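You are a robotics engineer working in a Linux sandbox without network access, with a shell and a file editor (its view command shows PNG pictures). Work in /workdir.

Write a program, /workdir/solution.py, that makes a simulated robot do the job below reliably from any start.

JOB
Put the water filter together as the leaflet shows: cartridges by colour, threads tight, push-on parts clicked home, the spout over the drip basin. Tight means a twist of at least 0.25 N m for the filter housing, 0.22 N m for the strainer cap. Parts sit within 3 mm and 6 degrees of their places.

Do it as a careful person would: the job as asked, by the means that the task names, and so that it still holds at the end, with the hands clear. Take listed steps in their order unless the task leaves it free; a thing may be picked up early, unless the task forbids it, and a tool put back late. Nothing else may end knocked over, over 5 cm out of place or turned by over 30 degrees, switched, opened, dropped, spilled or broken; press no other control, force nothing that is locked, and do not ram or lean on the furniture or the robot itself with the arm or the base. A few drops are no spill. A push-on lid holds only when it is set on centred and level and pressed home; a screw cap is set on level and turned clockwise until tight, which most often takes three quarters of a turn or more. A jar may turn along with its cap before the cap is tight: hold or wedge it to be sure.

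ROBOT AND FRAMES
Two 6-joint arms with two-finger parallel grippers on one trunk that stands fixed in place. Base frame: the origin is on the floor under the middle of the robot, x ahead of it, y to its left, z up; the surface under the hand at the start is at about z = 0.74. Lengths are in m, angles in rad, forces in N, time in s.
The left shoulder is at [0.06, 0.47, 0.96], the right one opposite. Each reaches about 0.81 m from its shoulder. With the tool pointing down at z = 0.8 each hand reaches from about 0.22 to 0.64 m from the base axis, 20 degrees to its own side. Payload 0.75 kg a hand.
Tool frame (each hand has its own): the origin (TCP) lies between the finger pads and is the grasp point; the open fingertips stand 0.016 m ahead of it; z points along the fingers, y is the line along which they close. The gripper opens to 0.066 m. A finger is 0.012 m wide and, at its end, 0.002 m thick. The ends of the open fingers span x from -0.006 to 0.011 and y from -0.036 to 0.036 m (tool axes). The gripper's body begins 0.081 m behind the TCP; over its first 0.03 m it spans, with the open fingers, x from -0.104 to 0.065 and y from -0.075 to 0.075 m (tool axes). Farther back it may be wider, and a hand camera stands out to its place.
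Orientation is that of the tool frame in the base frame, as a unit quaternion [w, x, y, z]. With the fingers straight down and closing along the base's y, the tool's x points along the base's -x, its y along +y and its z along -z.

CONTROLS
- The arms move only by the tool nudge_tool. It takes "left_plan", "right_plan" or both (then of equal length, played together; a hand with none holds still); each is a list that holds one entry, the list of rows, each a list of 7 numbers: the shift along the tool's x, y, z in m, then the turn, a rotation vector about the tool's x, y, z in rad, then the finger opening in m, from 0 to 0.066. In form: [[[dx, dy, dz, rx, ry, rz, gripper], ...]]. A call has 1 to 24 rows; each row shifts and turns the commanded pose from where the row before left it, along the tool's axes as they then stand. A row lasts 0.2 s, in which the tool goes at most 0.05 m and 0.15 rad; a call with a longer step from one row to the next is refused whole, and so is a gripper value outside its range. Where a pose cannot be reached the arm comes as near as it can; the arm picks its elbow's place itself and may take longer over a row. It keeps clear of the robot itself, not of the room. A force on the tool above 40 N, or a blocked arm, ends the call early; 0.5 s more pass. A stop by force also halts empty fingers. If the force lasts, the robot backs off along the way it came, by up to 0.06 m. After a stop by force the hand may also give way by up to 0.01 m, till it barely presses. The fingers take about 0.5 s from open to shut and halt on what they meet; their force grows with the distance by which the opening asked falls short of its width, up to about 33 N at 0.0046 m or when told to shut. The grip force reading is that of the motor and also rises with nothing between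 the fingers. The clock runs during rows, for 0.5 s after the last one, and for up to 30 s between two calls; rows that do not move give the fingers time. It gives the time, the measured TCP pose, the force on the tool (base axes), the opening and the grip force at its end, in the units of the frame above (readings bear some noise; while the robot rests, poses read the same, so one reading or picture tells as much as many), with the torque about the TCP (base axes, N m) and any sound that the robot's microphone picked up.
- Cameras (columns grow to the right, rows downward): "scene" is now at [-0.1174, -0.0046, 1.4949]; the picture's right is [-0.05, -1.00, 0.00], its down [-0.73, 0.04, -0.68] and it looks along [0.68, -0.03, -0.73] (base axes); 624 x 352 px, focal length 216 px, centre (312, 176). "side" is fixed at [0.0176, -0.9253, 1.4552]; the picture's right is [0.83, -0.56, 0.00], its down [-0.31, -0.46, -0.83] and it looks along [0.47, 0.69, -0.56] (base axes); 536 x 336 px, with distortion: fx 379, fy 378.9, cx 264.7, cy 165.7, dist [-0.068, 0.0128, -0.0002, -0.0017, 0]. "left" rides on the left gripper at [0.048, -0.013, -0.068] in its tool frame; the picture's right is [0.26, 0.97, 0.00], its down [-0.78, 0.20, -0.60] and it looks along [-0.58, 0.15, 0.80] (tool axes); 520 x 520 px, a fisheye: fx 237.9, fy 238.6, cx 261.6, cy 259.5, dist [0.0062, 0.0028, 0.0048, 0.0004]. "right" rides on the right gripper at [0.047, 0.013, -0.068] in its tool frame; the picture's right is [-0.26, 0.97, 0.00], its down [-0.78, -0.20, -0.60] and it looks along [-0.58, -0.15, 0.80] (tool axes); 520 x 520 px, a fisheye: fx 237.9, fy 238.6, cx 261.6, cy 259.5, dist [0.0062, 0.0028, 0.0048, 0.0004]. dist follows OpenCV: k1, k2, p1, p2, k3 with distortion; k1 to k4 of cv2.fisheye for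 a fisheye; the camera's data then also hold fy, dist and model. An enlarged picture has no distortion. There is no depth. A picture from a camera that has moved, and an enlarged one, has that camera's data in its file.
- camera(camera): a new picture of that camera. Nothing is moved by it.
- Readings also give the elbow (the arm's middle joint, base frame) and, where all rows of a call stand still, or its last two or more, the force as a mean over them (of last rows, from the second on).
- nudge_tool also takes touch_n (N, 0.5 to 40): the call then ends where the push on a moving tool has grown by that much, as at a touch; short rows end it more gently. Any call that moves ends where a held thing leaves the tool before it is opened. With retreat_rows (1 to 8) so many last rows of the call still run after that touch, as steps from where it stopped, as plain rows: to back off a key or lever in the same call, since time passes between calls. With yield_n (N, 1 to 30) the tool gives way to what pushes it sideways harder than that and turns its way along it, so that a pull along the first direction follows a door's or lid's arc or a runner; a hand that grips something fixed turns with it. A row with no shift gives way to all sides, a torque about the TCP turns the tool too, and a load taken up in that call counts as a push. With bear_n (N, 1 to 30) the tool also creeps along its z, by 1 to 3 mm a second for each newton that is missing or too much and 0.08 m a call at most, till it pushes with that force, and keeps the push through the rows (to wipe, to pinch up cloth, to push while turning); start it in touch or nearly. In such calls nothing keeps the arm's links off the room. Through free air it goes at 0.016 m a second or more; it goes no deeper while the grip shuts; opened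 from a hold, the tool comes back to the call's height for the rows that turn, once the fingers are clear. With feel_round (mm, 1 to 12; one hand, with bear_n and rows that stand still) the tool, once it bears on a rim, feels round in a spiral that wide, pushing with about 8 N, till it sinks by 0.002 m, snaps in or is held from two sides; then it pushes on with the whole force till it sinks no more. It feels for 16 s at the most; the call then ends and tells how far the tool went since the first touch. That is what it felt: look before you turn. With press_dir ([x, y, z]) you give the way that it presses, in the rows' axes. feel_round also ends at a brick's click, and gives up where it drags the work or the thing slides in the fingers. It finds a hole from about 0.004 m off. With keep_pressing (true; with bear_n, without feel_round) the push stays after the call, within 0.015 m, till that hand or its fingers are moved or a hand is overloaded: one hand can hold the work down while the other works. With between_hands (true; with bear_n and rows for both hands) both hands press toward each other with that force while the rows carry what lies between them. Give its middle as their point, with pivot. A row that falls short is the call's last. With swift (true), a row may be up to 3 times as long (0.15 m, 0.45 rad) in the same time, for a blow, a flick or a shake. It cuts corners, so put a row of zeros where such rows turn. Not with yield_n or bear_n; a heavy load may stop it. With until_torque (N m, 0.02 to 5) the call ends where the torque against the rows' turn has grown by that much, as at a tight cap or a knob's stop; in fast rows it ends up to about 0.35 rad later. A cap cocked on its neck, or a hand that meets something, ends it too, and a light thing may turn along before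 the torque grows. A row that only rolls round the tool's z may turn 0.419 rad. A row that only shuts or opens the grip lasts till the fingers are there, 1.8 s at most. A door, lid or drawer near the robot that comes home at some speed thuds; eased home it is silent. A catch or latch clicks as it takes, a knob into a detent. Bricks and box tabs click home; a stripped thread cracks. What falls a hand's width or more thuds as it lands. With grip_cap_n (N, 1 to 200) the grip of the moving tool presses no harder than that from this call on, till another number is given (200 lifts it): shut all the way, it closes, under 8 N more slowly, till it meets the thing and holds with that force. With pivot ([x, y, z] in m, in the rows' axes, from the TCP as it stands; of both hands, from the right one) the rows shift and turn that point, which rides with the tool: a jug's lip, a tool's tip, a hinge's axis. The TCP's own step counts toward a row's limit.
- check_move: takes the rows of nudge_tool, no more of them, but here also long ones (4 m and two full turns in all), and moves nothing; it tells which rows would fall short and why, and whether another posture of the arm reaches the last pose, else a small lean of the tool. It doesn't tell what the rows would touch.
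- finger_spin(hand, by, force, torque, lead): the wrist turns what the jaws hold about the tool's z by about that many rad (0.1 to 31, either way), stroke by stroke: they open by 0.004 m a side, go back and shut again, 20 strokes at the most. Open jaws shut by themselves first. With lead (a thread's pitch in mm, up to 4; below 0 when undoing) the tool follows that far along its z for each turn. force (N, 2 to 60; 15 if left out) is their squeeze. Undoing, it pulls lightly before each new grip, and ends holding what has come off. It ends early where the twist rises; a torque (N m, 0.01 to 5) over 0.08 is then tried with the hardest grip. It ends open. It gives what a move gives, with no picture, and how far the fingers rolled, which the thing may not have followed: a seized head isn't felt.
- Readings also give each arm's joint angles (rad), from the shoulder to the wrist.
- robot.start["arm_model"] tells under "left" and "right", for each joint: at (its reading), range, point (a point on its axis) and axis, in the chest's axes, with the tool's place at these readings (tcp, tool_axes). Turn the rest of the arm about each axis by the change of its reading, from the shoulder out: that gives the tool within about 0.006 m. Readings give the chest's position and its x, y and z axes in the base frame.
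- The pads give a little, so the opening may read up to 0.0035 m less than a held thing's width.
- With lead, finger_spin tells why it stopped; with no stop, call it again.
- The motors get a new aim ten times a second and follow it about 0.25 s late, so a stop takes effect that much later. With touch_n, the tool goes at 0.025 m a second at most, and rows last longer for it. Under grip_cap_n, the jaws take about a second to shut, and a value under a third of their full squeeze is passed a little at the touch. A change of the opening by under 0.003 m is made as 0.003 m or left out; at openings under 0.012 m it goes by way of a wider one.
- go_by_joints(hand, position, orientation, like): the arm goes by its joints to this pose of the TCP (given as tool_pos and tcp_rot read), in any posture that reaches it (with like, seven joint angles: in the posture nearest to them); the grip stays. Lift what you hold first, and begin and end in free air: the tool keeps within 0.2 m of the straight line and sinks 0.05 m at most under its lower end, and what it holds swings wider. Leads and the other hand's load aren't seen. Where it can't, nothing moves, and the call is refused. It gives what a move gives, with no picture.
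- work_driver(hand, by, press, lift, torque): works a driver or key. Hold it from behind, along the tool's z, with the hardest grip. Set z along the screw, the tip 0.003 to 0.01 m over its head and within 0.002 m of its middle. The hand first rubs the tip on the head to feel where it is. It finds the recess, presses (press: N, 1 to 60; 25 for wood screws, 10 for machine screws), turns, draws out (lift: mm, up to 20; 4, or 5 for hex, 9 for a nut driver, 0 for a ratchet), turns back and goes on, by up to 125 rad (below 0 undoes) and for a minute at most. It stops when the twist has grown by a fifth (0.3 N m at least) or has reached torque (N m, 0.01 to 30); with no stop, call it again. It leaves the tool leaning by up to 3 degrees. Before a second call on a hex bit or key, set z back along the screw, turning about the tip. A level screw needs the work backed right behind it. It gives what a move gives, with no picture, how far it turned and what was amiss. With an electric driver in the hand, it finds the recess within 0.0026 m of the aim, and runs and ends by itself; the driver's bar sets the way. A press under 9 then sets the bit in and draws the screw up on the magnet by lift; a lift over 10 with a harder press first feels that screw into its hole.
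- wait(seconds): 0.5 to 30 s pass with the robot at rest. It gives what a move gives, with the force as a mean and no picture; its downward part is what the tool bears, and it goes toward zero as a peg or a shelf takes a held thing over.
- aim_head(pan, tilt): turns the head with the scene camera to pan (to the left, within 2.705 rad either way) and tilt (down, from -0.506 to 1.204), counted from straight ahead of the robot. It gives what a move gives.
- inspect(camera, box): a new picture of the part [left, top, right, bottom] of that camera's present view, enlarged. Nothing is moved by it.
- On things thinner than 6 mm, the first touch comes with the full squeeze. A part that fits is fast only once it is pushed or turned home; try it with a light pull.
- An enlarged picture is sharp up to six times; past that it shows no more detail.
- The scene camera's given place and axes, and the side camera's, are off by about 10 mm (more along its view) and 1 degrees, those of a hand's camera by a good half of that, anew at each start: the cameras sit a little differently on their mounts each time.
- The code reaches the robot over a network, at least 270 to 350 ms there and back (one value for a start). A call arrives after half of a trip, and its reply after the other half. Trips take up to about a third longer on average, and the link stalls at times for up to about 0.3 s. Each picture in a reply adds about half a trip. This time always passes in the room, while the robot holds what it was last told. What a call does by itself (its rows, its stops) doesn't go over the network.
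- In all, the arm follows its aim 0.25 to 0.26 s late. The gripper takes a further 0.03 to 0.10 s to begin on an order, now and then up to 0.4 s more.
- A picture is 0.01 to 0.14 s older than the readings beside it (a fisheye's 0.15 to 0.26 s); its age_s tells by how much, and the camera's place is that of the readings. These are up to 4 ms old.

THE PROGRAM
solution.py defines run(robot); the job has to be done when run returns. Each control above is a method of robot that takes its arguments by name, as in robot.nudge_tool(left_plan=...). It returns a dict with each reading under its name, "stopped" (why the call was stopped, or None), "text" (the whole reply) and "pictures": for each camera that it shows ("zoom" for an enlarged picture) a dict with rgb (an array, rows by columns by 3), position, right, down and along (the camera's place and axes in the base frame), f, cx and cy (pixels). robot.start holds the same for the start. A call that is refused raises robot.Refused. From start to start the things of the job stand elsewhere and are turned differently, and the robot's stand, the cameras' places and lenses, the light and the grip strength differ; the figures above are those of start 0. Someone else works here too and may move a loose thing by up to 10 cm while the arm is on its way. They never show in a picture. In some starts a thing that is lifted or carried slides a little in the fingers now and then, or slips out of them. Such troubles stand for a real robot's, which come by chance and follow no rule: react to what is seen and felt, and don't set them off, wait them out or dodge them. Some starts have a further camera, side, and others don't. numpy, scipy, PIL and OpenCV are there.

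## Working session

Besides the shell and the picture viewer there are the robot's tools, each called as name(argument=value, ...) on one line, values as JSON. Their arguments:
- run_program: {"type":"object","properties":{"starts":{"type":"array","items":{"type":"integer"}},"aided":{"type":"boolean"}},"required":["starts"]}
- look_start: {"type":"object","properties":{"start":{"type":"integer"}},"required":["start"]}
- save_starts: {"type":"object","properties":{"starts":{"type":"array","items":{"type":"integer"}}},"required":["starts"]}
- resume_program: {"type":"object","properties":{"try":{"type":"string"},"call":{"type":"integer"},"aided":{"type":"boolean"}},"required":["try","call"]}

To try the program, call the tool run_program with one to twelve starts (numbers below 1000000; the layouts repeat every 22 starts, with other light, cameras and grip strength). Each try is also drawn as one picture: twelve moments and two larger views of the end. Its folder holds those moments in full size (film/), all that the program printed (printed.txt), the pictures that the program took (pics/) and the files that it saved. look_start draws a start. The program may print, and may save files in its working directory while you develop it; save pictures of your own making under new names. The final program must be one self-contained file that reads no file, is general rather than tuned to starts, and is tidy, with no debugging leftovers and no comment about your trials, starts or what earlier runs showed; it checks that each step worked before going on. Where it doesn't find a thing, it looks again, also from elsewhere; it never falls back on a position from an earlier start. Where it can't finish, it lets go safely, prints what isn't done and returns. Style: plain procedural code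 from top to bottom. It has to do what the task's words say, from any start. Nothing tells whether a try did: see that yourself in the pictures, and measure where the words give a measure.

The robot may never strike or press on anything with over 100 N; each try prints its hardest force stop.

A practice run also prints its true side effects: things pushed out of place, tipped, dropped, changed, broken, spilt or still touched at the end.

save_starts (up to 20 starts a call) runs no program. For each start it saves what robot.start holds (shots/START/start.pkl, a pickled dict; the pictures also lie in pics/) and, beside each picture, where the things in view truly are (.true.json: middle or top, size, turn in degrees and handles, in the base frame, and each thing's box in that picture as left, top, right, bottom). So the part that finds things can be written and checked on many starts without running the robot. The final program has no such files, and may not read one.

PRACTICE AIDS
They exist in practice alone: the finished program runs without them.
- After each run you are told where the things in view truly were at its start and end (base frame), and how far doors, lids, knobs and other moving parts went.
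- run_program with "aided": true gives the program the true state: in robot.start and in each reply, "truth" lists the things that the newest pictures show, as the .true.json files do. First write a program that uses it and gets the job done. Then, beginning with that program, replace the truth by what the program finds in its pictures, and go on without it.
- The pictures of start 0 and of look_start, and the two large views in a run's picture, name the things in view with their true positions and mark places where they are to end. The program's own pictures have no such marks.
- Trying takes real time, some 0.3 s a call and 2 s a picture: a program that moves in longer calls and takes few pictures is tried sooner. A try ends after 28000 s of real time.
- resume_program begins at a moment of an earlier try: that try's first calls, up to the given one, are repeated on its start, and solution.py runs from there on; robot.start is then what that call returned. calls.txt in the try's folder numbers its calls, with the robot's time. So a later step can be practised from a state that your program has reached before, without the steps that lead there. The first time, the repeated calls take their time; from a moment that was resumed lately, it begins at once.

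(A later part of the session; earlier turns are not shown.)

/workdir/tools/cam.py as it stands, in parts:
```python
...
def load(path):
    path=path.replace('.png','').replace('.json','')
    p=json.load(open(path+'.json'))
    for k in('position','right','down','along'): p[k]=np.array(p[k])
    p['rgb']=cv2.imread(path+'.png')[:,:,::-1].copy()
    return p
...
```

View /workdir/view/a.png

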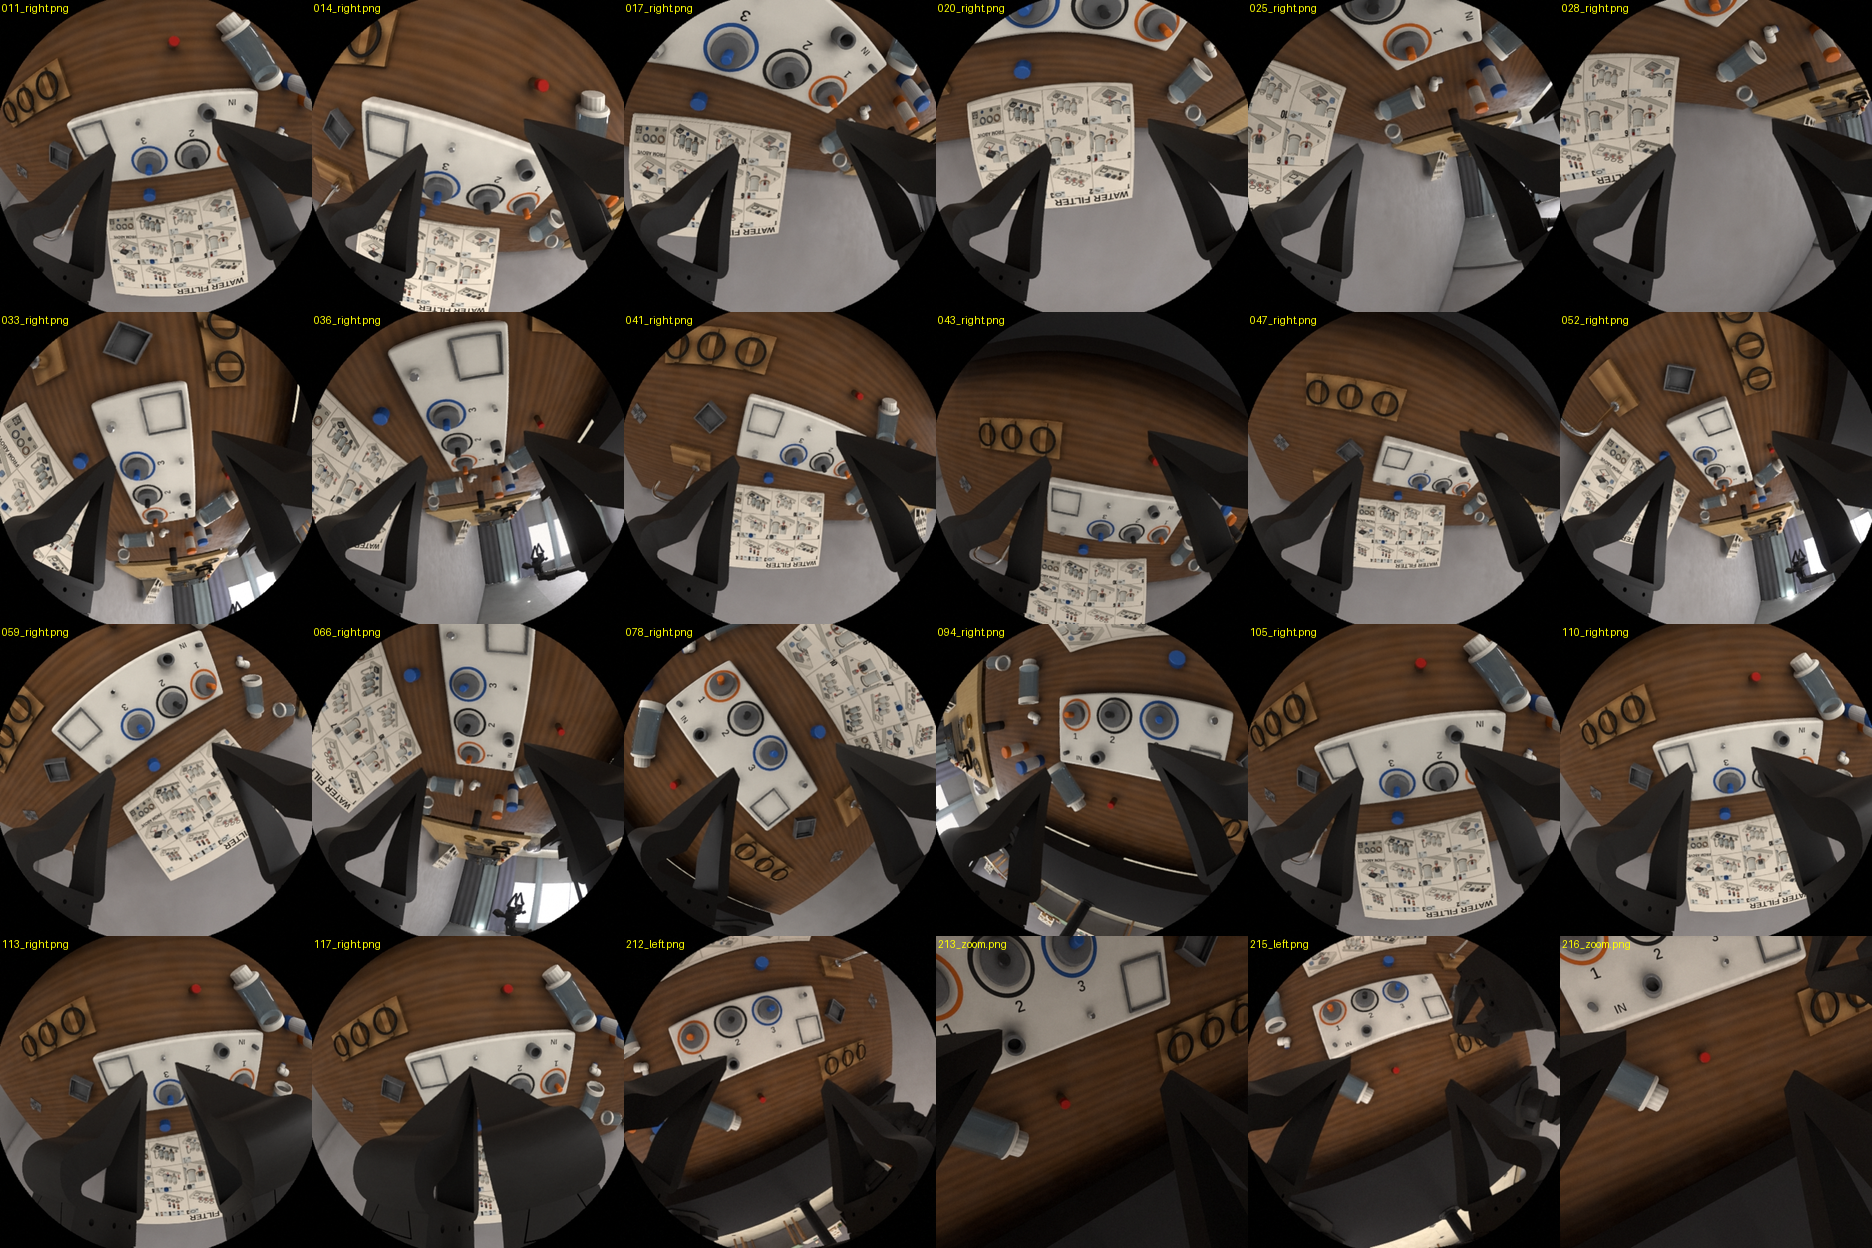

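```bash
cd /workdir; mkdir -p src
cat > src/a_geometry.py <<'EOF'
import cv2
import numpy as np
from scipy.optimize import least_squares
from scipy.spatial.transform import Rotation

# ---------------------------------------------------------------- poses

DEG = np.pi / 180
UP = np.array([0.0, 0.0, 1.0])


def turn(vector):
    return cv2.Rodrigues(np.asarray(vector, float))[0]


def turn_vector(R):
    return Rotation.from_matrix(R).as_rotvec()


def rot_x(a):
    return np.array([[1, 0, 0], [0, np.cos(a), -np.sin(a)], [0, np.sin(a), np.cos(a)]])


def rot_y(a):
    return np.array([[np.cos(a), 0, np.sin(a)], [0, 1, 0], [-np.sin(a), 0, np.cos(a)]])


def rot_z(a):
    return np.array([[np.cos(a), -np.sin(a), 0], [np.sin(a), np.cos(a), 0], [0, 0, 1]])


def pose(p=(0, 0, 0), R=None):
    T = np.eye(4)
    T[:3, 3] = p
    if R is not None:
        T[:3, :3] = R
    return T


def inv(T):
    return pose(-T[:3, :3].T @ T[:3, 3], T[:3, :3].T)


def apply(T, points):
    return np.asarray(points, float) @ T[:3, :3].T + T[:3, 3]


def shifted(T, by):
    return pose(by) @ T


def turned_about(centre, R):
    """The motion that turns the room by R about a point."""
    return pose(centre - R @ centre, R)


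def unit(v):
    return v / np.maximum(np.linalg.norm(v, axis=-1, keepdims=True), 1e-12)


def wrap(angle, period=2 * np.pi):
    return (angle + period / 2) % period - period / 2


def heading(v):
    return np.arctan2(v[1], v[0])


def angle_between(a, b):
    return np.arccos(np.clip(unit(a) @ unit(b), -1, 1))


def turn_onto(a, b):
    """The shortest turn that takes direction a to direction b."""
    return turn(unit(np.cross(a, b)) * angle_between(a, b))


EOF
cat > src/c_vision.py <<'EOF'
# ---------------------------------------------------------------- solids


def cyl(radius, z0, z1, colour, at=(0, 0), hole=0.0, frame=None):
    T = pose([at[0], at[1], (z0 + z1) / 2])
    return dict(round=True, T=T if frame is None else frame @ T, hole=hole, colour=colour,
                half=np.array([radius, radius, (z1 - z0) / 2]))


def box(hx, hy, z0, z1, colour, at=(0, 0), hole=0.0, frame=None):
    return dict(cyl(hx, z0, z1, colour, at, hole, frame), round=False, half=np.array([hx, hy, (z1 - z0) / 2]))


def moved(T, solids):
    return [dict(s, T=T @ s["T"]) for s in solids]


def span(o, d, half, is_round):
    """Where rays enter and leave an endless round or square bar along z."""
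    if is_round:
        a = d[:, 0] ** 2 + d[:, 1] ** 2 + 1e-12
        b = (d[:, :2] @ o[:2]) / a
        disc = b * b - (o[:2] @ o[:2] - half[0] ** 2) / a
        root = np.sqrt(np.maximum(disc, 0))
        return np.where(disc > 0, -b - root, np.inf), np.where(disc > 0, -b + root, -np.inf)
    t0, t1 = (-half[:2] - o[:2]) / d[:, :2], (half[:2] - o[:2]) / d[:, :2]
    return np.minimum(t0, t1).max(1), np.maximum(t0, t1).min(1)


def cast(solids, eye, rays):
    """For each ray the distance to the first solid, its index (-1 for none) and how level its face lies."""
    depth, index, level = np.full(len(rays), np.inf), np.full(len(rays), -1), np.ones(len(rays))
    for i, s in enumerate(solids):
        R, towards = s["T"][:3, :3], s["T"][:3, 3] - eye
        near = np.flatnonzero((rays @ towards) ** 2 >= towards @ towards - s["half"] @ s["half"])
        if not len(near):
            continue
        o, d = -towards @ R, rays[near] @ R + 1e-12
        za, zb = (-s["half"][2] - o[2]) / d[:, 2], (s["half"][2] - o[2]) / d[:, 2]
        cap = np.minimum(za, zb)
        enter, leave = span(o, d, s["half"], s["round"])
        enter, leave = np.maximum(enter, cap), np.minimum(leave, np.maximum(za, zb))
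        if s["hole"]:
            h0, h1 = span(o, d, np.full(2, s["hole"]), s["round"])
            enter = np.where((h0 < enter) & (enter < h1), h1, enter)
        hit = (enter < leave) & (enter > 0) & (enter < depth[near])
        depth[near[hit]], index[near[hit]] = enter[hit], i
        level[near[hit]] = np.where(enter[hit] == cap[hit], abs(R[2, 2]), 0.6 * np.hypot(R[2, 0], R[2, 1]))
    return depth, index, level


def outline(solids, eye):
    """Points along the edges and the silhouettes of solids: place, tangent, length stood for and owner."""
    ring = (np.arange(48) + 0.5) * 2 * np.pi / 48
    radial = np.stack([np.cos(ring), np.sin(ring), 0 * ring], 1)
    along = (np.arange(14)[:, None] + 0.5) / 7 - 1
    out = []
    for i, s in enumerate(solids):
        half, pieces = s["half"], []
        sizes = [half] + ([np.array([s["hole"], s["hole"], half[2]])] if s["hole"] else [])
        if s["round"]:
            for size in sizes:
                for z in (-half[2], half[2]):
                    pieces.append((radial * size[0] + UP * z, np.cross(UP, radial), size[0] * 2 * np.pi / 48))
            o = apply(inv(s["T"]), eye)
            for side in (-1, 1):
                a = heading(o) + side * np.arccos(min(1, half[0] / max(np.hypot(o[0], o[1]), 1e-9)))
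                pieces.append((half[0] * rot_z(a)[:, 0] + along * half[2] * UP, UP, half[2] / 7))
        else:
            for size in sizes:
                for k, axis in enumerate(np.eye(3)):
                    for a, b in ((1, 1), (1, -1), (-1, 1), (-1, -1)):
                        pieces.append(((np.roll([0, a, b], k) + along * axis) * size, axis, size[k] / 7))
        for points, tangent, length in pieces:
            n = len(points)
            out.append((apply(s["T"], points), np.broadcast_to(tangent, (n, 3)) @ s["T"][:3, :3].T,
                        np.full(n, length), np.full(n, i)))
    return [np.concatenate(column) for column in zip(*out)]


# ---------------------------------------------------------------- pictures


def make_view(picture):
    """A picture with its camera: T is the camera's pose, with x to the right, y down and z along the view."""
    axes = np.stack([picture["right"], picture["down"], picture["along"]], 1)
    view = dict(T=pose(picture["position"], Rotation.from_matrix(axes).as_matrix()),
                f=np.array([picture["f"], picture.get("fy", picture["f"])]),
                c=np.array([picture["cx"], picture["cy"]]) - 0.5,
                fisheye=picture["dist"] if picture.get("model") == "fisheye" else None,
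                image=cv2.GaussianBlur(np.float32(picture["rgb"]), (0, 0), 0.7))
    view["usable"] = np.zeros(view["image"].shape[:2], np.uint8)
    view["usable"][2:-2, 2:-2] = 1
    if view["fisheye"] is not None:
        rows, columns = np.indices(view["usable"].shape)
        view["usable"][np.hypot(columns - view["c"][0], rows - view["c"][1]) > 1.12 * view["f"][0]] = 0
    return view


def project(view, points):
    p = apply(inv(view["T"]), points)
    if view["fisheye"] is None:
        return p[..., :2] / np.maximum(p[..., 2:], 1e-4) * view["f"] + view["c"]
    r = np.maximum(np.linalg.norm(p[..., :2], axis=-1, keepdims=True), 1e-9)
    theta = np.arctan2(r, p[..., 2:])
    bent = theta * np.polyval([*view["fisheye"][::-1], 1], np.minimum(theta, 1.3) ** 2)
    return p[..., :2] / r * bent * view["f"] + view["c"]


def sample(image, pixels, how=cv2.INTER_LINEAR):
    """The image at an (n, m, 2) array of pixels; zero outside of it."""
    pixels = np.float32(np.clip(pixels, -50, 5000))
    return np.concatenate([cv2.remap(image, part, None, how) for part in np.array_split(pixels, len(pixels) // 30000 + 1)])


def in_view(view, points):
    return sample(view["usable"], project(view, points)[:, None], cv2.INTER_NEAREST)[:, 0] > 0


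def shade(solids, eye, rays):
    """The colour that rays are expected to meet (nan where unknown), with the distance and the solid."""
    depth, index, level = cast(solids, eye, rays)
    table = np.array([COLOURS[s["colour"]] for s in solids] + [COLOURS["unknown"]], float)
    return table[index] * (0.75 + 0.25 * level[:, None]), depth, index


def visible_edges(view, solids, others):
    """The edges of solids that a view should show, each with the colour step expected across it."""
    eye = view["T"][:3, 3]
    points, tangents, lengths, owner = outline(solids, eye)
    keep = np.flatnonzero(in_view(view, points))
    rays, distance = unit(points[keep] - eye), np.linalg.norm(points[keep] - eye, axis=1)
    across = np.cross(rays, tangents[keep])
    weight = np.clip(np.linalg.norm(across, axis=1) * lengths[keep] / distance * view["f"][0] / 4, 0, 1.5)
    across = unit(across)
    sides = [shade(solids + others, eye, unit(rays + k * across / view["f"][0])) for k in (-0.8, 0.8)]
    own = [(index == owner[keep]) & (abs(depth - distance) < 0.003 + 0.4 * np.array([s["half"][0] for s in solids])[owner[keep]])
           for _, depth, index in sides]
    covered = np.minimum(sides[0][1], sides[1][1]) < distance - 0.012
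    step = np.log(sides[1][0]) - np.log(sides[0][0])
    good = (own[0] | own[1]) & ~covered & ~(np.linalg.norm(step, axis=1) < 0.2)
    keep, across = keep[good], across[good]
    pixels = project(view, points[keep])
    tangent = unit(project(view, points[keep] + 1e-4 * tangents[keep]) - pixels)
    normal = tangent[:, ::-1] * [1, -1]
    normal *= np.sign(np.sum(normal * (project(view, points[keep] + 1e-4 * across) - pixels), 1))[:, None]
    return dict(id=keep, points=points[keep], pixels=pixels, normal=normal, step=step[good], weight=weight[good])


def edge_profiles(view, edges, reach):
    """How much the picture looks like each edge, at half-pixel steps along its normal."""
    offsets = np.arange(-2 * reach - 3, 2 * reach + 4) / 2
    pixels = edges["pixels"][:, None] + offsets[None, :, None] * edges["normal"][:, None]
    colours = sample(view["image"], pixels)
    usable = sample(view["usable"], pixels, cv2.INTER_NEAREST)
    slope = (colours[:, 4:] - colours[:, :-4]) / (colours.mean(1, keepdims=True) + 15)
    expected = np.nan_to_num(unit(edges["step"]))
    size = np.linalg.norm(slope, axis=2)
    along = np.maximum(np.einsum("nkc,nc->nk", slope, expected), 0)
    strength = np.where(np.isnan(edges["step"][:, :1]), 0.6 * size, along ** 3 / (size ** 2 + 1e-9))
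    peak = np.zeros_like(strength)
    middle = strength[:, 1:-1]
    peak[:, 1:-1] = (middle >= strength[:, 2:]) & (middle > strength[:, :-2])
    bend = np.minimum(strength[:, 2:] + strength[:, :-2] - 2 * middle, -1e-9)
    where = offsets[3:-3] + np.clip((strength[:, :-2] - strength[:, 2:]) / bend / 4, -0.25, 0.25)
    score = peak[:, 1:-1] * middle ** 2 / (middle ** 2 + 0.12 ** 2) * usable[:, 1:-5] * usable[:, 5:-1]
    best = np.argsort(-score, 1)[:, :5]
    return np.take_along_axis(where, best, 1), np.take_along_axis(score, best, 1)


def settle_edges(J, where, score, weight, u, prior_at, blurs):
    """Moves the parameters u till the edges lie on peaks of their profiles; returns u and the support."""
    for blur in blurs:
        pull = score * np.exp(-0.5 * ((where - (J @ u)[:, None]) / blur) ** 2)
        total = pull.sum(1) + 1e-9
        w = weight * total / (total + 0.25) / (2 * blur ** 2 + 2)
        u = np.linalg.solve(J.T @ (J * w[:, None]) + np.eye(len(u)), J.T @ (w * (pull * where).sum(1) / total) + prior_at)
    found = (score * np.exp(-0.5 * (where - (J @ u)[:, None]) ** 2)).max(1)
    return u, weight @ found - 0.5 * (u - prior_at) @ (u - prior_at), J.T @ (J * w[:, None])


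def twist(u, centre):
    return shifted(turned_about(centre, turn(u[3:])), u[:3])


def fit(views, solids, others, centre, freedom, reach=12, rounds=3):
    """The small motion of solids about centre that lays their edges on those of the pictures.

    The rows of freedom are the motions allowed (shift, then turn), each one standard deviation long.
    Returns the motion, the share of the expected edges that was found, their number and the information gained.
    """
    freedom = np.asarray(freedom, float)
    total, share, count, information = np.zeros(len(freedom)), 0.0, 0.0, None
    draws = np.random.default_rng(0).normal(size=(24, len(freedom)))
    for stage in range(rounds):
        motion = twist(total @ freedom, centre)
        rows = []
        for view in views:
            edges = visible_edges(view, moved(motion, solids), others)
            if len(edges["id"]) > 3:
                back = apply(inv(motion), edges["points"])
                J = np.stack([np.sum((project(view, apply(twist((total + 0.01 * e) @ freedom, centre), back))
                                      - edges["pixels"]) * edges["normal"], 1) / 0.01 for e in np.eye(len(freedom))], 1)
                rows.append((J, *edge_profiles(view, edges, max(4, reach // 2 ** stage)), edges["weight"]))
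        if not rows:
            return np.eye(4), 0.0, 0.0, None
        J, where, score, weight = [np.concatenate(column) for column in zip(*rows)]
        wide = max(4, reach // 2 ** stage) / 2
        starts = [(0 * total, np.geomspace(wide, 0.8, 12)), (0 * total, np.geomspace(1.5, 0.8, 6))]
        if stage == 0:
            scale = min(1.0, wide / (np.sqrt(np.mean(np.sum(J * J, 1))) + 1e-9))
            starts += [(scale * d, np.geomspace(max(wide / 3, 1), 0.8, 8)) for d in draws]
        u, support, information = max((settle_edges(J, where, score, weight, u, -total, blurs) for u, blurs in starts),
                                      key=lambda result: result[1])
        total = total + u
        count = weight.sum()
        share = (support + 0.5 * total @ total) / count
    return twist(total @ freedom, centre), share, count, information


def free_motions(shift, angle):
    return np.diag([shift] * 3 + [angle] * 3)


EOF
cat > src/b_colours.py <<'EOF'
COLOURS = dict(unknown=(np.nan,) * 3, table=(78, 50, 30), wood=(128, 92, 50), white=(160, 158, 152), grey=(76, 77, 80),
               black=(26, 26, 26), orange=(160, 72, 20), blue=(24, 58, 125), red=(120, 22, 18), gauze=(48, 38, 32),
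               clear=(72, 86, 92), chrome=(np.nan,) * 3, finger=(26, 25, 25))
EOF
cat > tools/dev.py <<'EOF'
import glob,pickle,sys,os,json
_src=''.join(open(f).read() for f in sorted(glob.glob('/workdir/src/*.py')))
exec(compile(_src,'built','exec'),globals())
np.set_printoptions(precision=4,suppress=True,linewidth=200)
def load_pic(path):
    path=path.replace('.png','').replace('.json','')
    p=json.load(open(path+'.json'))
    for k in('position','right','down','along'): p[k]=np.array(p[k])
    p['rgb']=cv2.imread(path+'.png')[:,:,::-1].copy()
    return p
def overlay(view,solids,others=(),scale=2,gain=1.3,crop=False,img=None,col=(0,255,0)):
    im=cv2.resize(np.uint8(np.clip(view['image']*gain,0,255)),None,fx=scale,fy=scale,interpolation=cv2.INTER_CUBIC) if img is None else img
    e=visible_edges(view,solids,list(others))
    for p,s in zip(e['pixels'],e['step']):
        q=(p+0.5)*scale-0.5
        cv2.circle(im,(int(round(q[0]*16)),int(round(q[1]*16))),12,col if not np.isnan(s[0]) else (255,0,255),-1,cv2.LINE_AA,4)
    if crop and len(e['pixels']):
        lo=np.maximum((e['pixels'].min(0)-15)*scale,0).astype(int); hi=((e['pixels'].max(0)+15)*scale).astype(int)
        im=im[lo[1]:hi[1],lo[0]:hi[0]]
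    return im
def sheet(ims,out,cols=3,size=None):
    if size: ims=[cv2.resize(i,None,fx=size/max(i.shape[:2]),fy=size/max(i.shape[:2]),interpolation=cv2.INTER_AREA) for i in ims]
    h=max(i.shape[0] for i in ims); w=max(i.shape[1] for i in ims); rows=(len(ims)+cols-1)//cols
    W=np.zeros((h*rows,w*cols,3),np.uint8)
    for k,i in enumerate(ims): W[(k//cols)*h:(k//cols)*h+i.shape[0],(k%cols)*w:(k%cols)*w+i.shape[1]]=i
    cv2.imwrite(out,W[:,:,::-1])
EOF
cat > tools/basefit.py <<'EOF'
exec(open('/workdir/tools/dev.py').read())
G=dict(pitch=0.087,ro=0.037,ri=0.033,nr=0.0235,nh=0.014,pr=0.0065,ph=0.036,px=-0.04,py=-0.047,phx=0.0825,phy=0.18,pt=0.025,
  ix=-0.091,iy=0.108,ir=0.005,ih=0.018,wx=-0.09,wy=0.026,wr=0.0125,wi=0.009,wh=0.028,tx=-0.089,ty=-0.087,tr=0.004,th=0.016,sx=0.018,sy=-0.184,sr=0.0075,sh=0.02,fx=-0.072,fy=-0.185,fo=0.0345,fi=0.0305,fh=0.004)
def base(g):
    S=[box(g['phx'],g['phy'],-g['pt'],0,'white',(g['px'],g['py']))]
    for k,c in zip((1,0,-1),('orange','black','blue')):
        at=(0,k*g['pitch'])
        S+=[cyl(g['ro'],0,0.0002,c,at,g['ri']),cyl(g['nr'],0,g['nh'],'grey',at),cyl(g['pr'],g['nh'],g['ph'],c,at)]
    S+=[cyl(g['ir'],0,g['ih'],'grey',(g['ix'],g['iy'])),cyl(g['wr'],0,g['wh'],'grey',(g['wx'],g['wy']),g['wi']),cyl(g['tr'],0,g['th'],'chrome',(g['tx'],g['ty'])),
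        cyl(g['sr'],0,g['sh'],'chrome',(g['sx'],g['sy'])),box(g['fo'],g['fo'],0,g['fh'],'grey',(g['fx'],g['fy']),g['fi'])]
    return S
TABLE=[box(0.4,0.7,0.70,0.74,'table',(0.55,-0.05))]
def darkmask(v):
    m=np.uint8(v['image'].max(2)<52); m=cv2.morphologyEx(m,cv2.MORPH_OPEN,np.ones((15,15),np.uint8))
    n,l,st,_=cv2.connectedComponentsWithStats(m); big=np.isin(l,[i for i in range(1,n) if st[i,4]>3000])
    v['usable'][cv2.dilate(np.uint8(big),np.ones((13,13),np.uint8))>0]=0
if __name__=='__main__':
    import time
    L=pickle.load(open('runs/007_start0/log.pkl','rb'))
    T=pose([0.565,-0.017,0.765],rot_z(-0.012))
    v=make_view(L[0]['pics']['zoom']); t=time.time()
    M,sh,n,_=fit([v],moved(T,base(G)),TABLE,T[:3,3],free_motions(0.01,0.02),reach=24); T=M@T
    print(T,sh,n,time.time()-t)
    ims=[overlay(v,moved(T,base(G)),TABLE,crop=True)]
    for d in [L[i] for i in (1,2,3,7,14)]:
        v=make_view(d['pics']['right']); darkmask(v)
        M,sh,n,_=fit([v],moved(T,base(G)),TABLE,v['T'][:3,3],free_motions(0.01,0.05),reach=32,rounds=4)
        print(sh,n,turn_vector(M[:3,:3].T)/DEG,(apply(inv(M),v['T'][:3,3])-v['T'][:3,3])*1e3)
        ims.append(overlay(v,moved(M@T,base(G)),TABLE,crop=True))
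    sheet(ims,'view/a.png',2,900)
EOF
python3 tools/basefit.py
```

```text
[[ 1.      0.0023  0.0042  0.5666]
 [-0.0022  0.9999 -0.016  -0.0188]
 [-0.0042  0.016   0.9999  0.7641]
 [ 0.      0.      0.      1.    ]] 0.5926006357313649 1370.277881929685 0.11565876007080078
0.6344926039422231 663.9514693511724 [0.796  0.0044 3.7555] [  4.8413 -11.8169 -10.8762]
0.6116809501216294 777.7023382424288 [0.9142 0.5922 3.636 ] [  8.3798 -10.1476 -12.3035]
0.6103186705563237 901.0447413583123 [-0.9737 -1.0404  3.2299] [ 12.9513  -7.1384 -11.0207]
0.6677563882502671 854.9432850956623 [0.964  1.7445 3.7707] [ 16.7566  -8.6752 -11.87  ]
0.6810920746637298 812.1006460488857 [-0.5352 -0.1057  3.5971] [13.3837 -2.7506 -7.4847]
```

View /workdir/view/a.png

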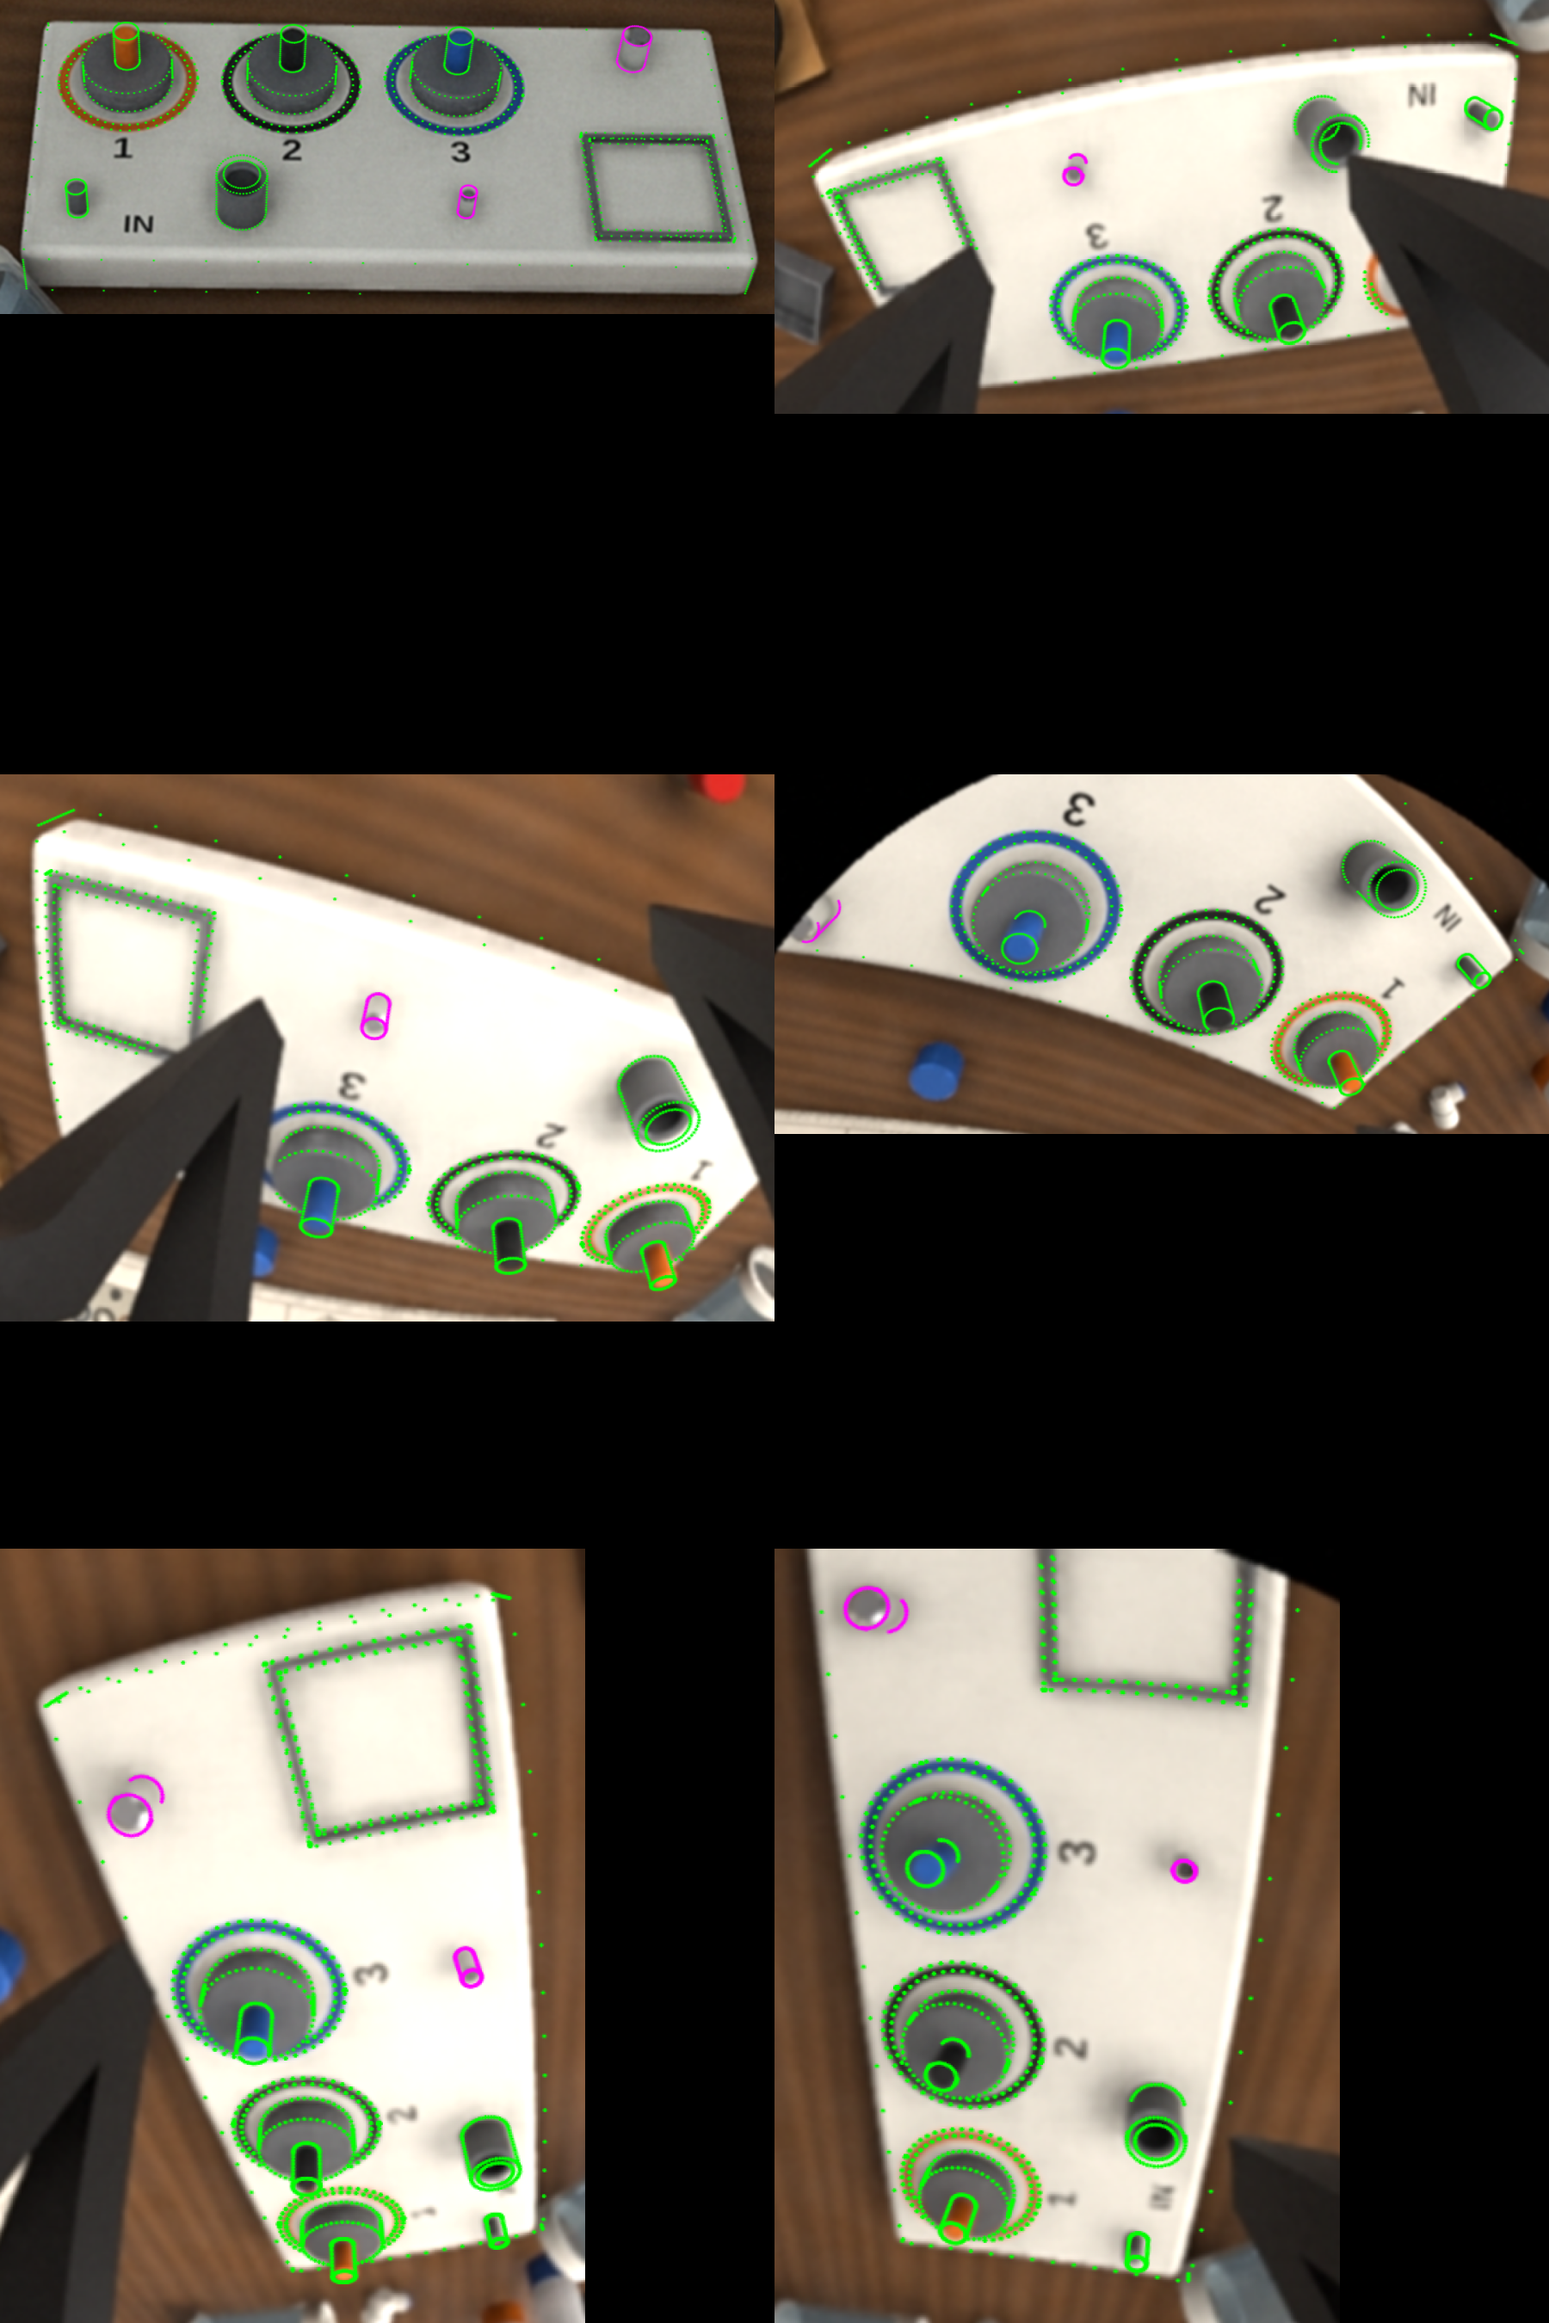

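```bash
cd /workdir; cat > tools/bundle.py <<'EOF'
exec(open('/workdir/tools/dev.py').read())
def bundle(model,G,free,obs,iters=4,reach=4,verbose=True,poses=True):
    """obs: list of dict(view,T,others,freedom). Refines G[free] and each T."""
    for it in range(iters):
        H=np.zeros((len(free),)*2); b=np.zeros(len(free)); rms=[]
        for o in obs:
            v=o['view']; F=o.get('freedom',free_motions(0.01,0.05)); c=o['T'][:3,3]
            mk=lambda g: moved(o['T'],model(g,o) if model.__code__.co_argcount==2 else model(g))
            if len(F):
                M,o['share'],o['n'],_=fit([v],mk(G),o['others'],c,F,reach=4,rounds=1); o['T']=M@o['T']
            e=visible_edges(v,mk(G),o['others'])
            if len(e['id'])<5: continue
            wh,sc=edge_profiles(v,e,reach)
            k=np.argmax(sc*np.exp(-0.5*(wh/(reach/(1.5+it*0.5)))**2),1); i=np.arange(len(k)); r=wh[i,k]; w=e['weight']*sc[i,k]/(1+(r/(2.0/(1+it)))**2)*o.get('w',1)
            eye=v['T'][:3,3]
            d=lambda P: np.sum((project(v,P)-e['pixels'])*e['normal'],1)
            Jg=np.stack([d(outline(mk({**G,n:G[n]+1e-5}),eye)[0][e['id']])/1e-5 for n in free],1)
            if len(F):
                Jp=np.stack([d(apply(twist(0.01*f,c),e['points']))/0.01 for f in F],1)
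                A=np.linalg.inv(Jp.T@(Jp*w[:,None])+np.eye(len(F))); C=Jg.T@(Jp*w[:,None])
                H-=C@A@C.T; b-=C@A@(Jp.T@(w*r))
            H+=Jg.T@(Jg*w[:,None]); b+=Jg.T@(w*r); rms.append(np.sqrt(w@r**2/w.sum()))
        dg=np.linalg.solve(H+np.eye(len(free))*1e5,b)
        for n,x in zip(free,dg): G[n]+=x
        if verbose: print('rms',np.mean(rms),'max step mm',np.abs(dg).max()*1e3)
    if verbose: print({n:round(float(G[n]),5) for n in free})
    return G
EOF
cat > tools/basefit2.py <<'EOF'
__name__='x'
exec(open('/workdir/tools/basefit.py').read()); exec(open('/workdir/tools/bundle.py').read())
obs=[]
for s,(x,y,w) in {0:(.5666,-.0188,0),1:(.5766,-.0204,0),8:(.56,.028,0)}.items():
    L=pickle.load(open(f'runs/007_start{s}/log.pkl','rb'))
    T=pose([x,y,0.765],rot_z(w)); v=make_view(L[0]['pics']['zoom'])
    M,sh,n,_=fit([v],moved(T,base(G)),TABLE,T[:3,3],free_motions(0.01,0.02),reach=32,rounds=4); T=M@T
    print(s,T[:3,3],turn_vector(T[:3,:3])/DEG,sh)
    obs.append(dict(view=v,T=T,others=TABLE,s=s,tag='scene',d=L[0]))
    T0=pose([T[0,3],T[1,3],0.765],rot_z(heading(T[:3,0])))
    for d in L[1:]:
        k=list(d['pics'])[0]
        if k=='zoom' or d['tag']=='see': continue
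        v=make_view(d['pics'][k]); darkmask(v); best=None
        for yaw in (0,-3,3):
            M0=turned_about(v['T'][:3,3],rot_z(yaw*DEG))
            r=fit([v],moved(M0@T0,base(G)),TABLE,v['T'][:3,3],free_motions(0.01,0.05),reach=32,rounds=4)
            if best is None or r[1]>best[1]: best=(r[0]@M0,)+r[1:]
        if best[1]>0.45 and best[2]>250: obs.append(dict(view=v,T=best[0]@T0,others=TABLE,s=s,tag=k,d=d))
        else: print('skip',s,k,best[1:3])
free=[k for k in G if k!='pitch']
bundle(base,G,free,obs,iters=6,reach=8)
print([round(o['share'],2) for o in obs])
pickle.dump((G,[{k:(o[k] if k!='view' else o[k]['T']) for k in('view','T','s','tag','share','n')}|{'d':{a:b for a,b in o['d'].items() if a!='pics'}} for o in obs]),open('view/baseobs.pkl','wb'))
for o in obs:
    if o['tag']=='scene': print(o['T'][:3,3],turn_vector(o['T'][:3,:3])/DEG)
EOF
time python3 tools/basefit2.py
```

```text
0 [ 0.5666 -0.0188  0.7641] [ 0.9303  0.2245 -0.1203] 0.5942074318952862
skip 0 right (np.float64(0.6958624340067093), np.float64(120.42910682056761))
skip 0 left (np.float64(0.6413898234393753), np.float64(207.92550061306133))
1 [ 0.5892 -0.021   0.7537] [-0.2088 -0.1162  0.1065] 0.6043649800516984
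skip 1 right (np.float64(0.6765015150056807), np.float64(115.19098871353904))
skip 1 right (np.float64(0.37244835664651793), np.float64(753.1260541694994))
8 [0.5805 0.0248 0.7422] [0.2709 0.72   0.0479] 0.6328101456846241
skip 8 right (np.float64(0.624216155157452), np.float64(174.99717317660281))
skip 8 right (np.float64(0.44533899372116936), np.float64(641.6622279887722))
skip 8 right (np.float64(0.3903259796787641), np.float64(705.9966382667881))
skip 8 left (np.float64(0.19897422483738747), np.float64(394.0966010525234))
skip 8 left (np.float64(0.20781908816611291), np.float64(92.9986256615091))
rms 0.9425788012858992 max step mm 3.834950790480122
rms 0.48742980984741746 max step mm 2.8419592302596572
rms 0.3850275253719239 max step mm 2.0074270093600353
rms 0.3295937460691975 max step mm 1.0144305451325337
rms 0.2944450354392655 max step mm 0.5922178319083887
rms 0.26952242405018684 max step mm 0.42133507838791456
{'ro': 0.0365, 'ri': 0.0314, 'nr': 0.02361, 'nh': 0.01365, 'pr': 0.00588, 'ph': 0.0337, 'px': -0.0359, 'py': -0.04747, 'phx': 0.08059, 'phy': 0.18136, 'pt': 0.02804, 'ix': -0.08802, 'iy': 0.10746, 'ir': 0.00462, 'ih': 0.01562, 'wx': -0.08797, 'wy': 0.02564, 'wr': 0.01259, 'wi': 0.00896, 'wh': 0.02211, 'tx': -0.08814, 'ty': -0.08717, 'tr': 0.00356, 'th': 0.01295, 'sx': 0.01818, 'sy': -0.1842, 'sr': 0.00663, 'sh': 0.01914, 'fx': -0.07108, 'fy': -0.18445, 'fo': 0.03398, 'fi': 0.03035, 'fh': 0.00364}
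[np.float64(0.8), np.float64(0.79), np.float64(0.76), np.float64(0.85), np.float64(0.84), np.float64(0.84), np.float64(0.78), np.float64(0.76), np.float64(0.81), np.float64(0.79), np.float64(0.73), np.float64(0.76), np.float64(0.83), np.float64(0.83), np.float64(0.86), np.float64(0.85), np.float64(0.78), np.float64(0.77), np.float64(0.76), np.float64(0.78), np.float64(0.82), np.float64(0.81), np.float64(0.83), np.float64(0.76), np.float64(0.79), np.float64(0.79), np.float64(0.81), np.float64(0.8), np.float64(0.75), np.float64(0.76), np.float64(0.83), np.float64(0.81), np.float64(0.84), np.float64(0.84), np.float64(0.85), np.float64(0.85), np.float64(0.86), np.float64(0.8), np.float64(0.76), np.float64(0.73), np.float64(0.85), np.float64(0.81), np.float64(0.83), np.float64(0.79), np.float64(0.75), np.float64(0.76), np.float64(0.77), np.float64(0.7), np.float64(0.74), np.float64(0.82), np.float64(0.83), np.float64(0.85), np.float64(0.84), np.float64(0.66), np.float64(0.56), np.float64(0.71), np.float64(0.8), np.float64(0.8), np.float64(0.82), np.float64(0.76), np.float64(0.7), np.float64(0.78), np.float64(0.79), np.float64(0.69), np.float64(0.79), np.float64(0.76), np.float64(0.71), np.float64(0.81), np.float64(0.78), np.float64(0.83), np.float64(0.83), np.float64(0.83), np.float64(0.84), np.float64(0.83), np.float64(0.82), np.float64(0.67), np.float64(0.68), np.float64(0.8), np.float64(0.8), np.float64(0.82), np.float64(0.71), np.float64(0.69), np.float64(0.67), np.float64(0.72), np.float64(0.62), np.float64(0.59), np.float64(0.76), np.float64(0.75), np.float64(0.8), np.float64(0.76), np.float64(0.69), np.float64(0.68), np.float64(0.81), np.float64(0.79), np.float64(0.68), np.float64(0.81), np.float64(0.83), np.float64(0.83), np.float64(0.84), np.float64(0.79), np.float64(0.8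), np.float64(0.85), np.float64(0.83), np.float64(0.85), np.float64(0.84), np.float64(0.84), np.float64(0.86), np.float64(0.86)]
[ 0.5633 -0.0187  0.7674] [ 0.7429 -0.5112 -0.2001]
[ 0.5863 -0.021   0.7564] [-0.4434 -0.8485  0.0028]
[0.5777 0.0247 0.7449] [-0.0425  0.0083 -0.1113]
real	2m55.074s
user	3m5.253s
sys	0m3.342s
```

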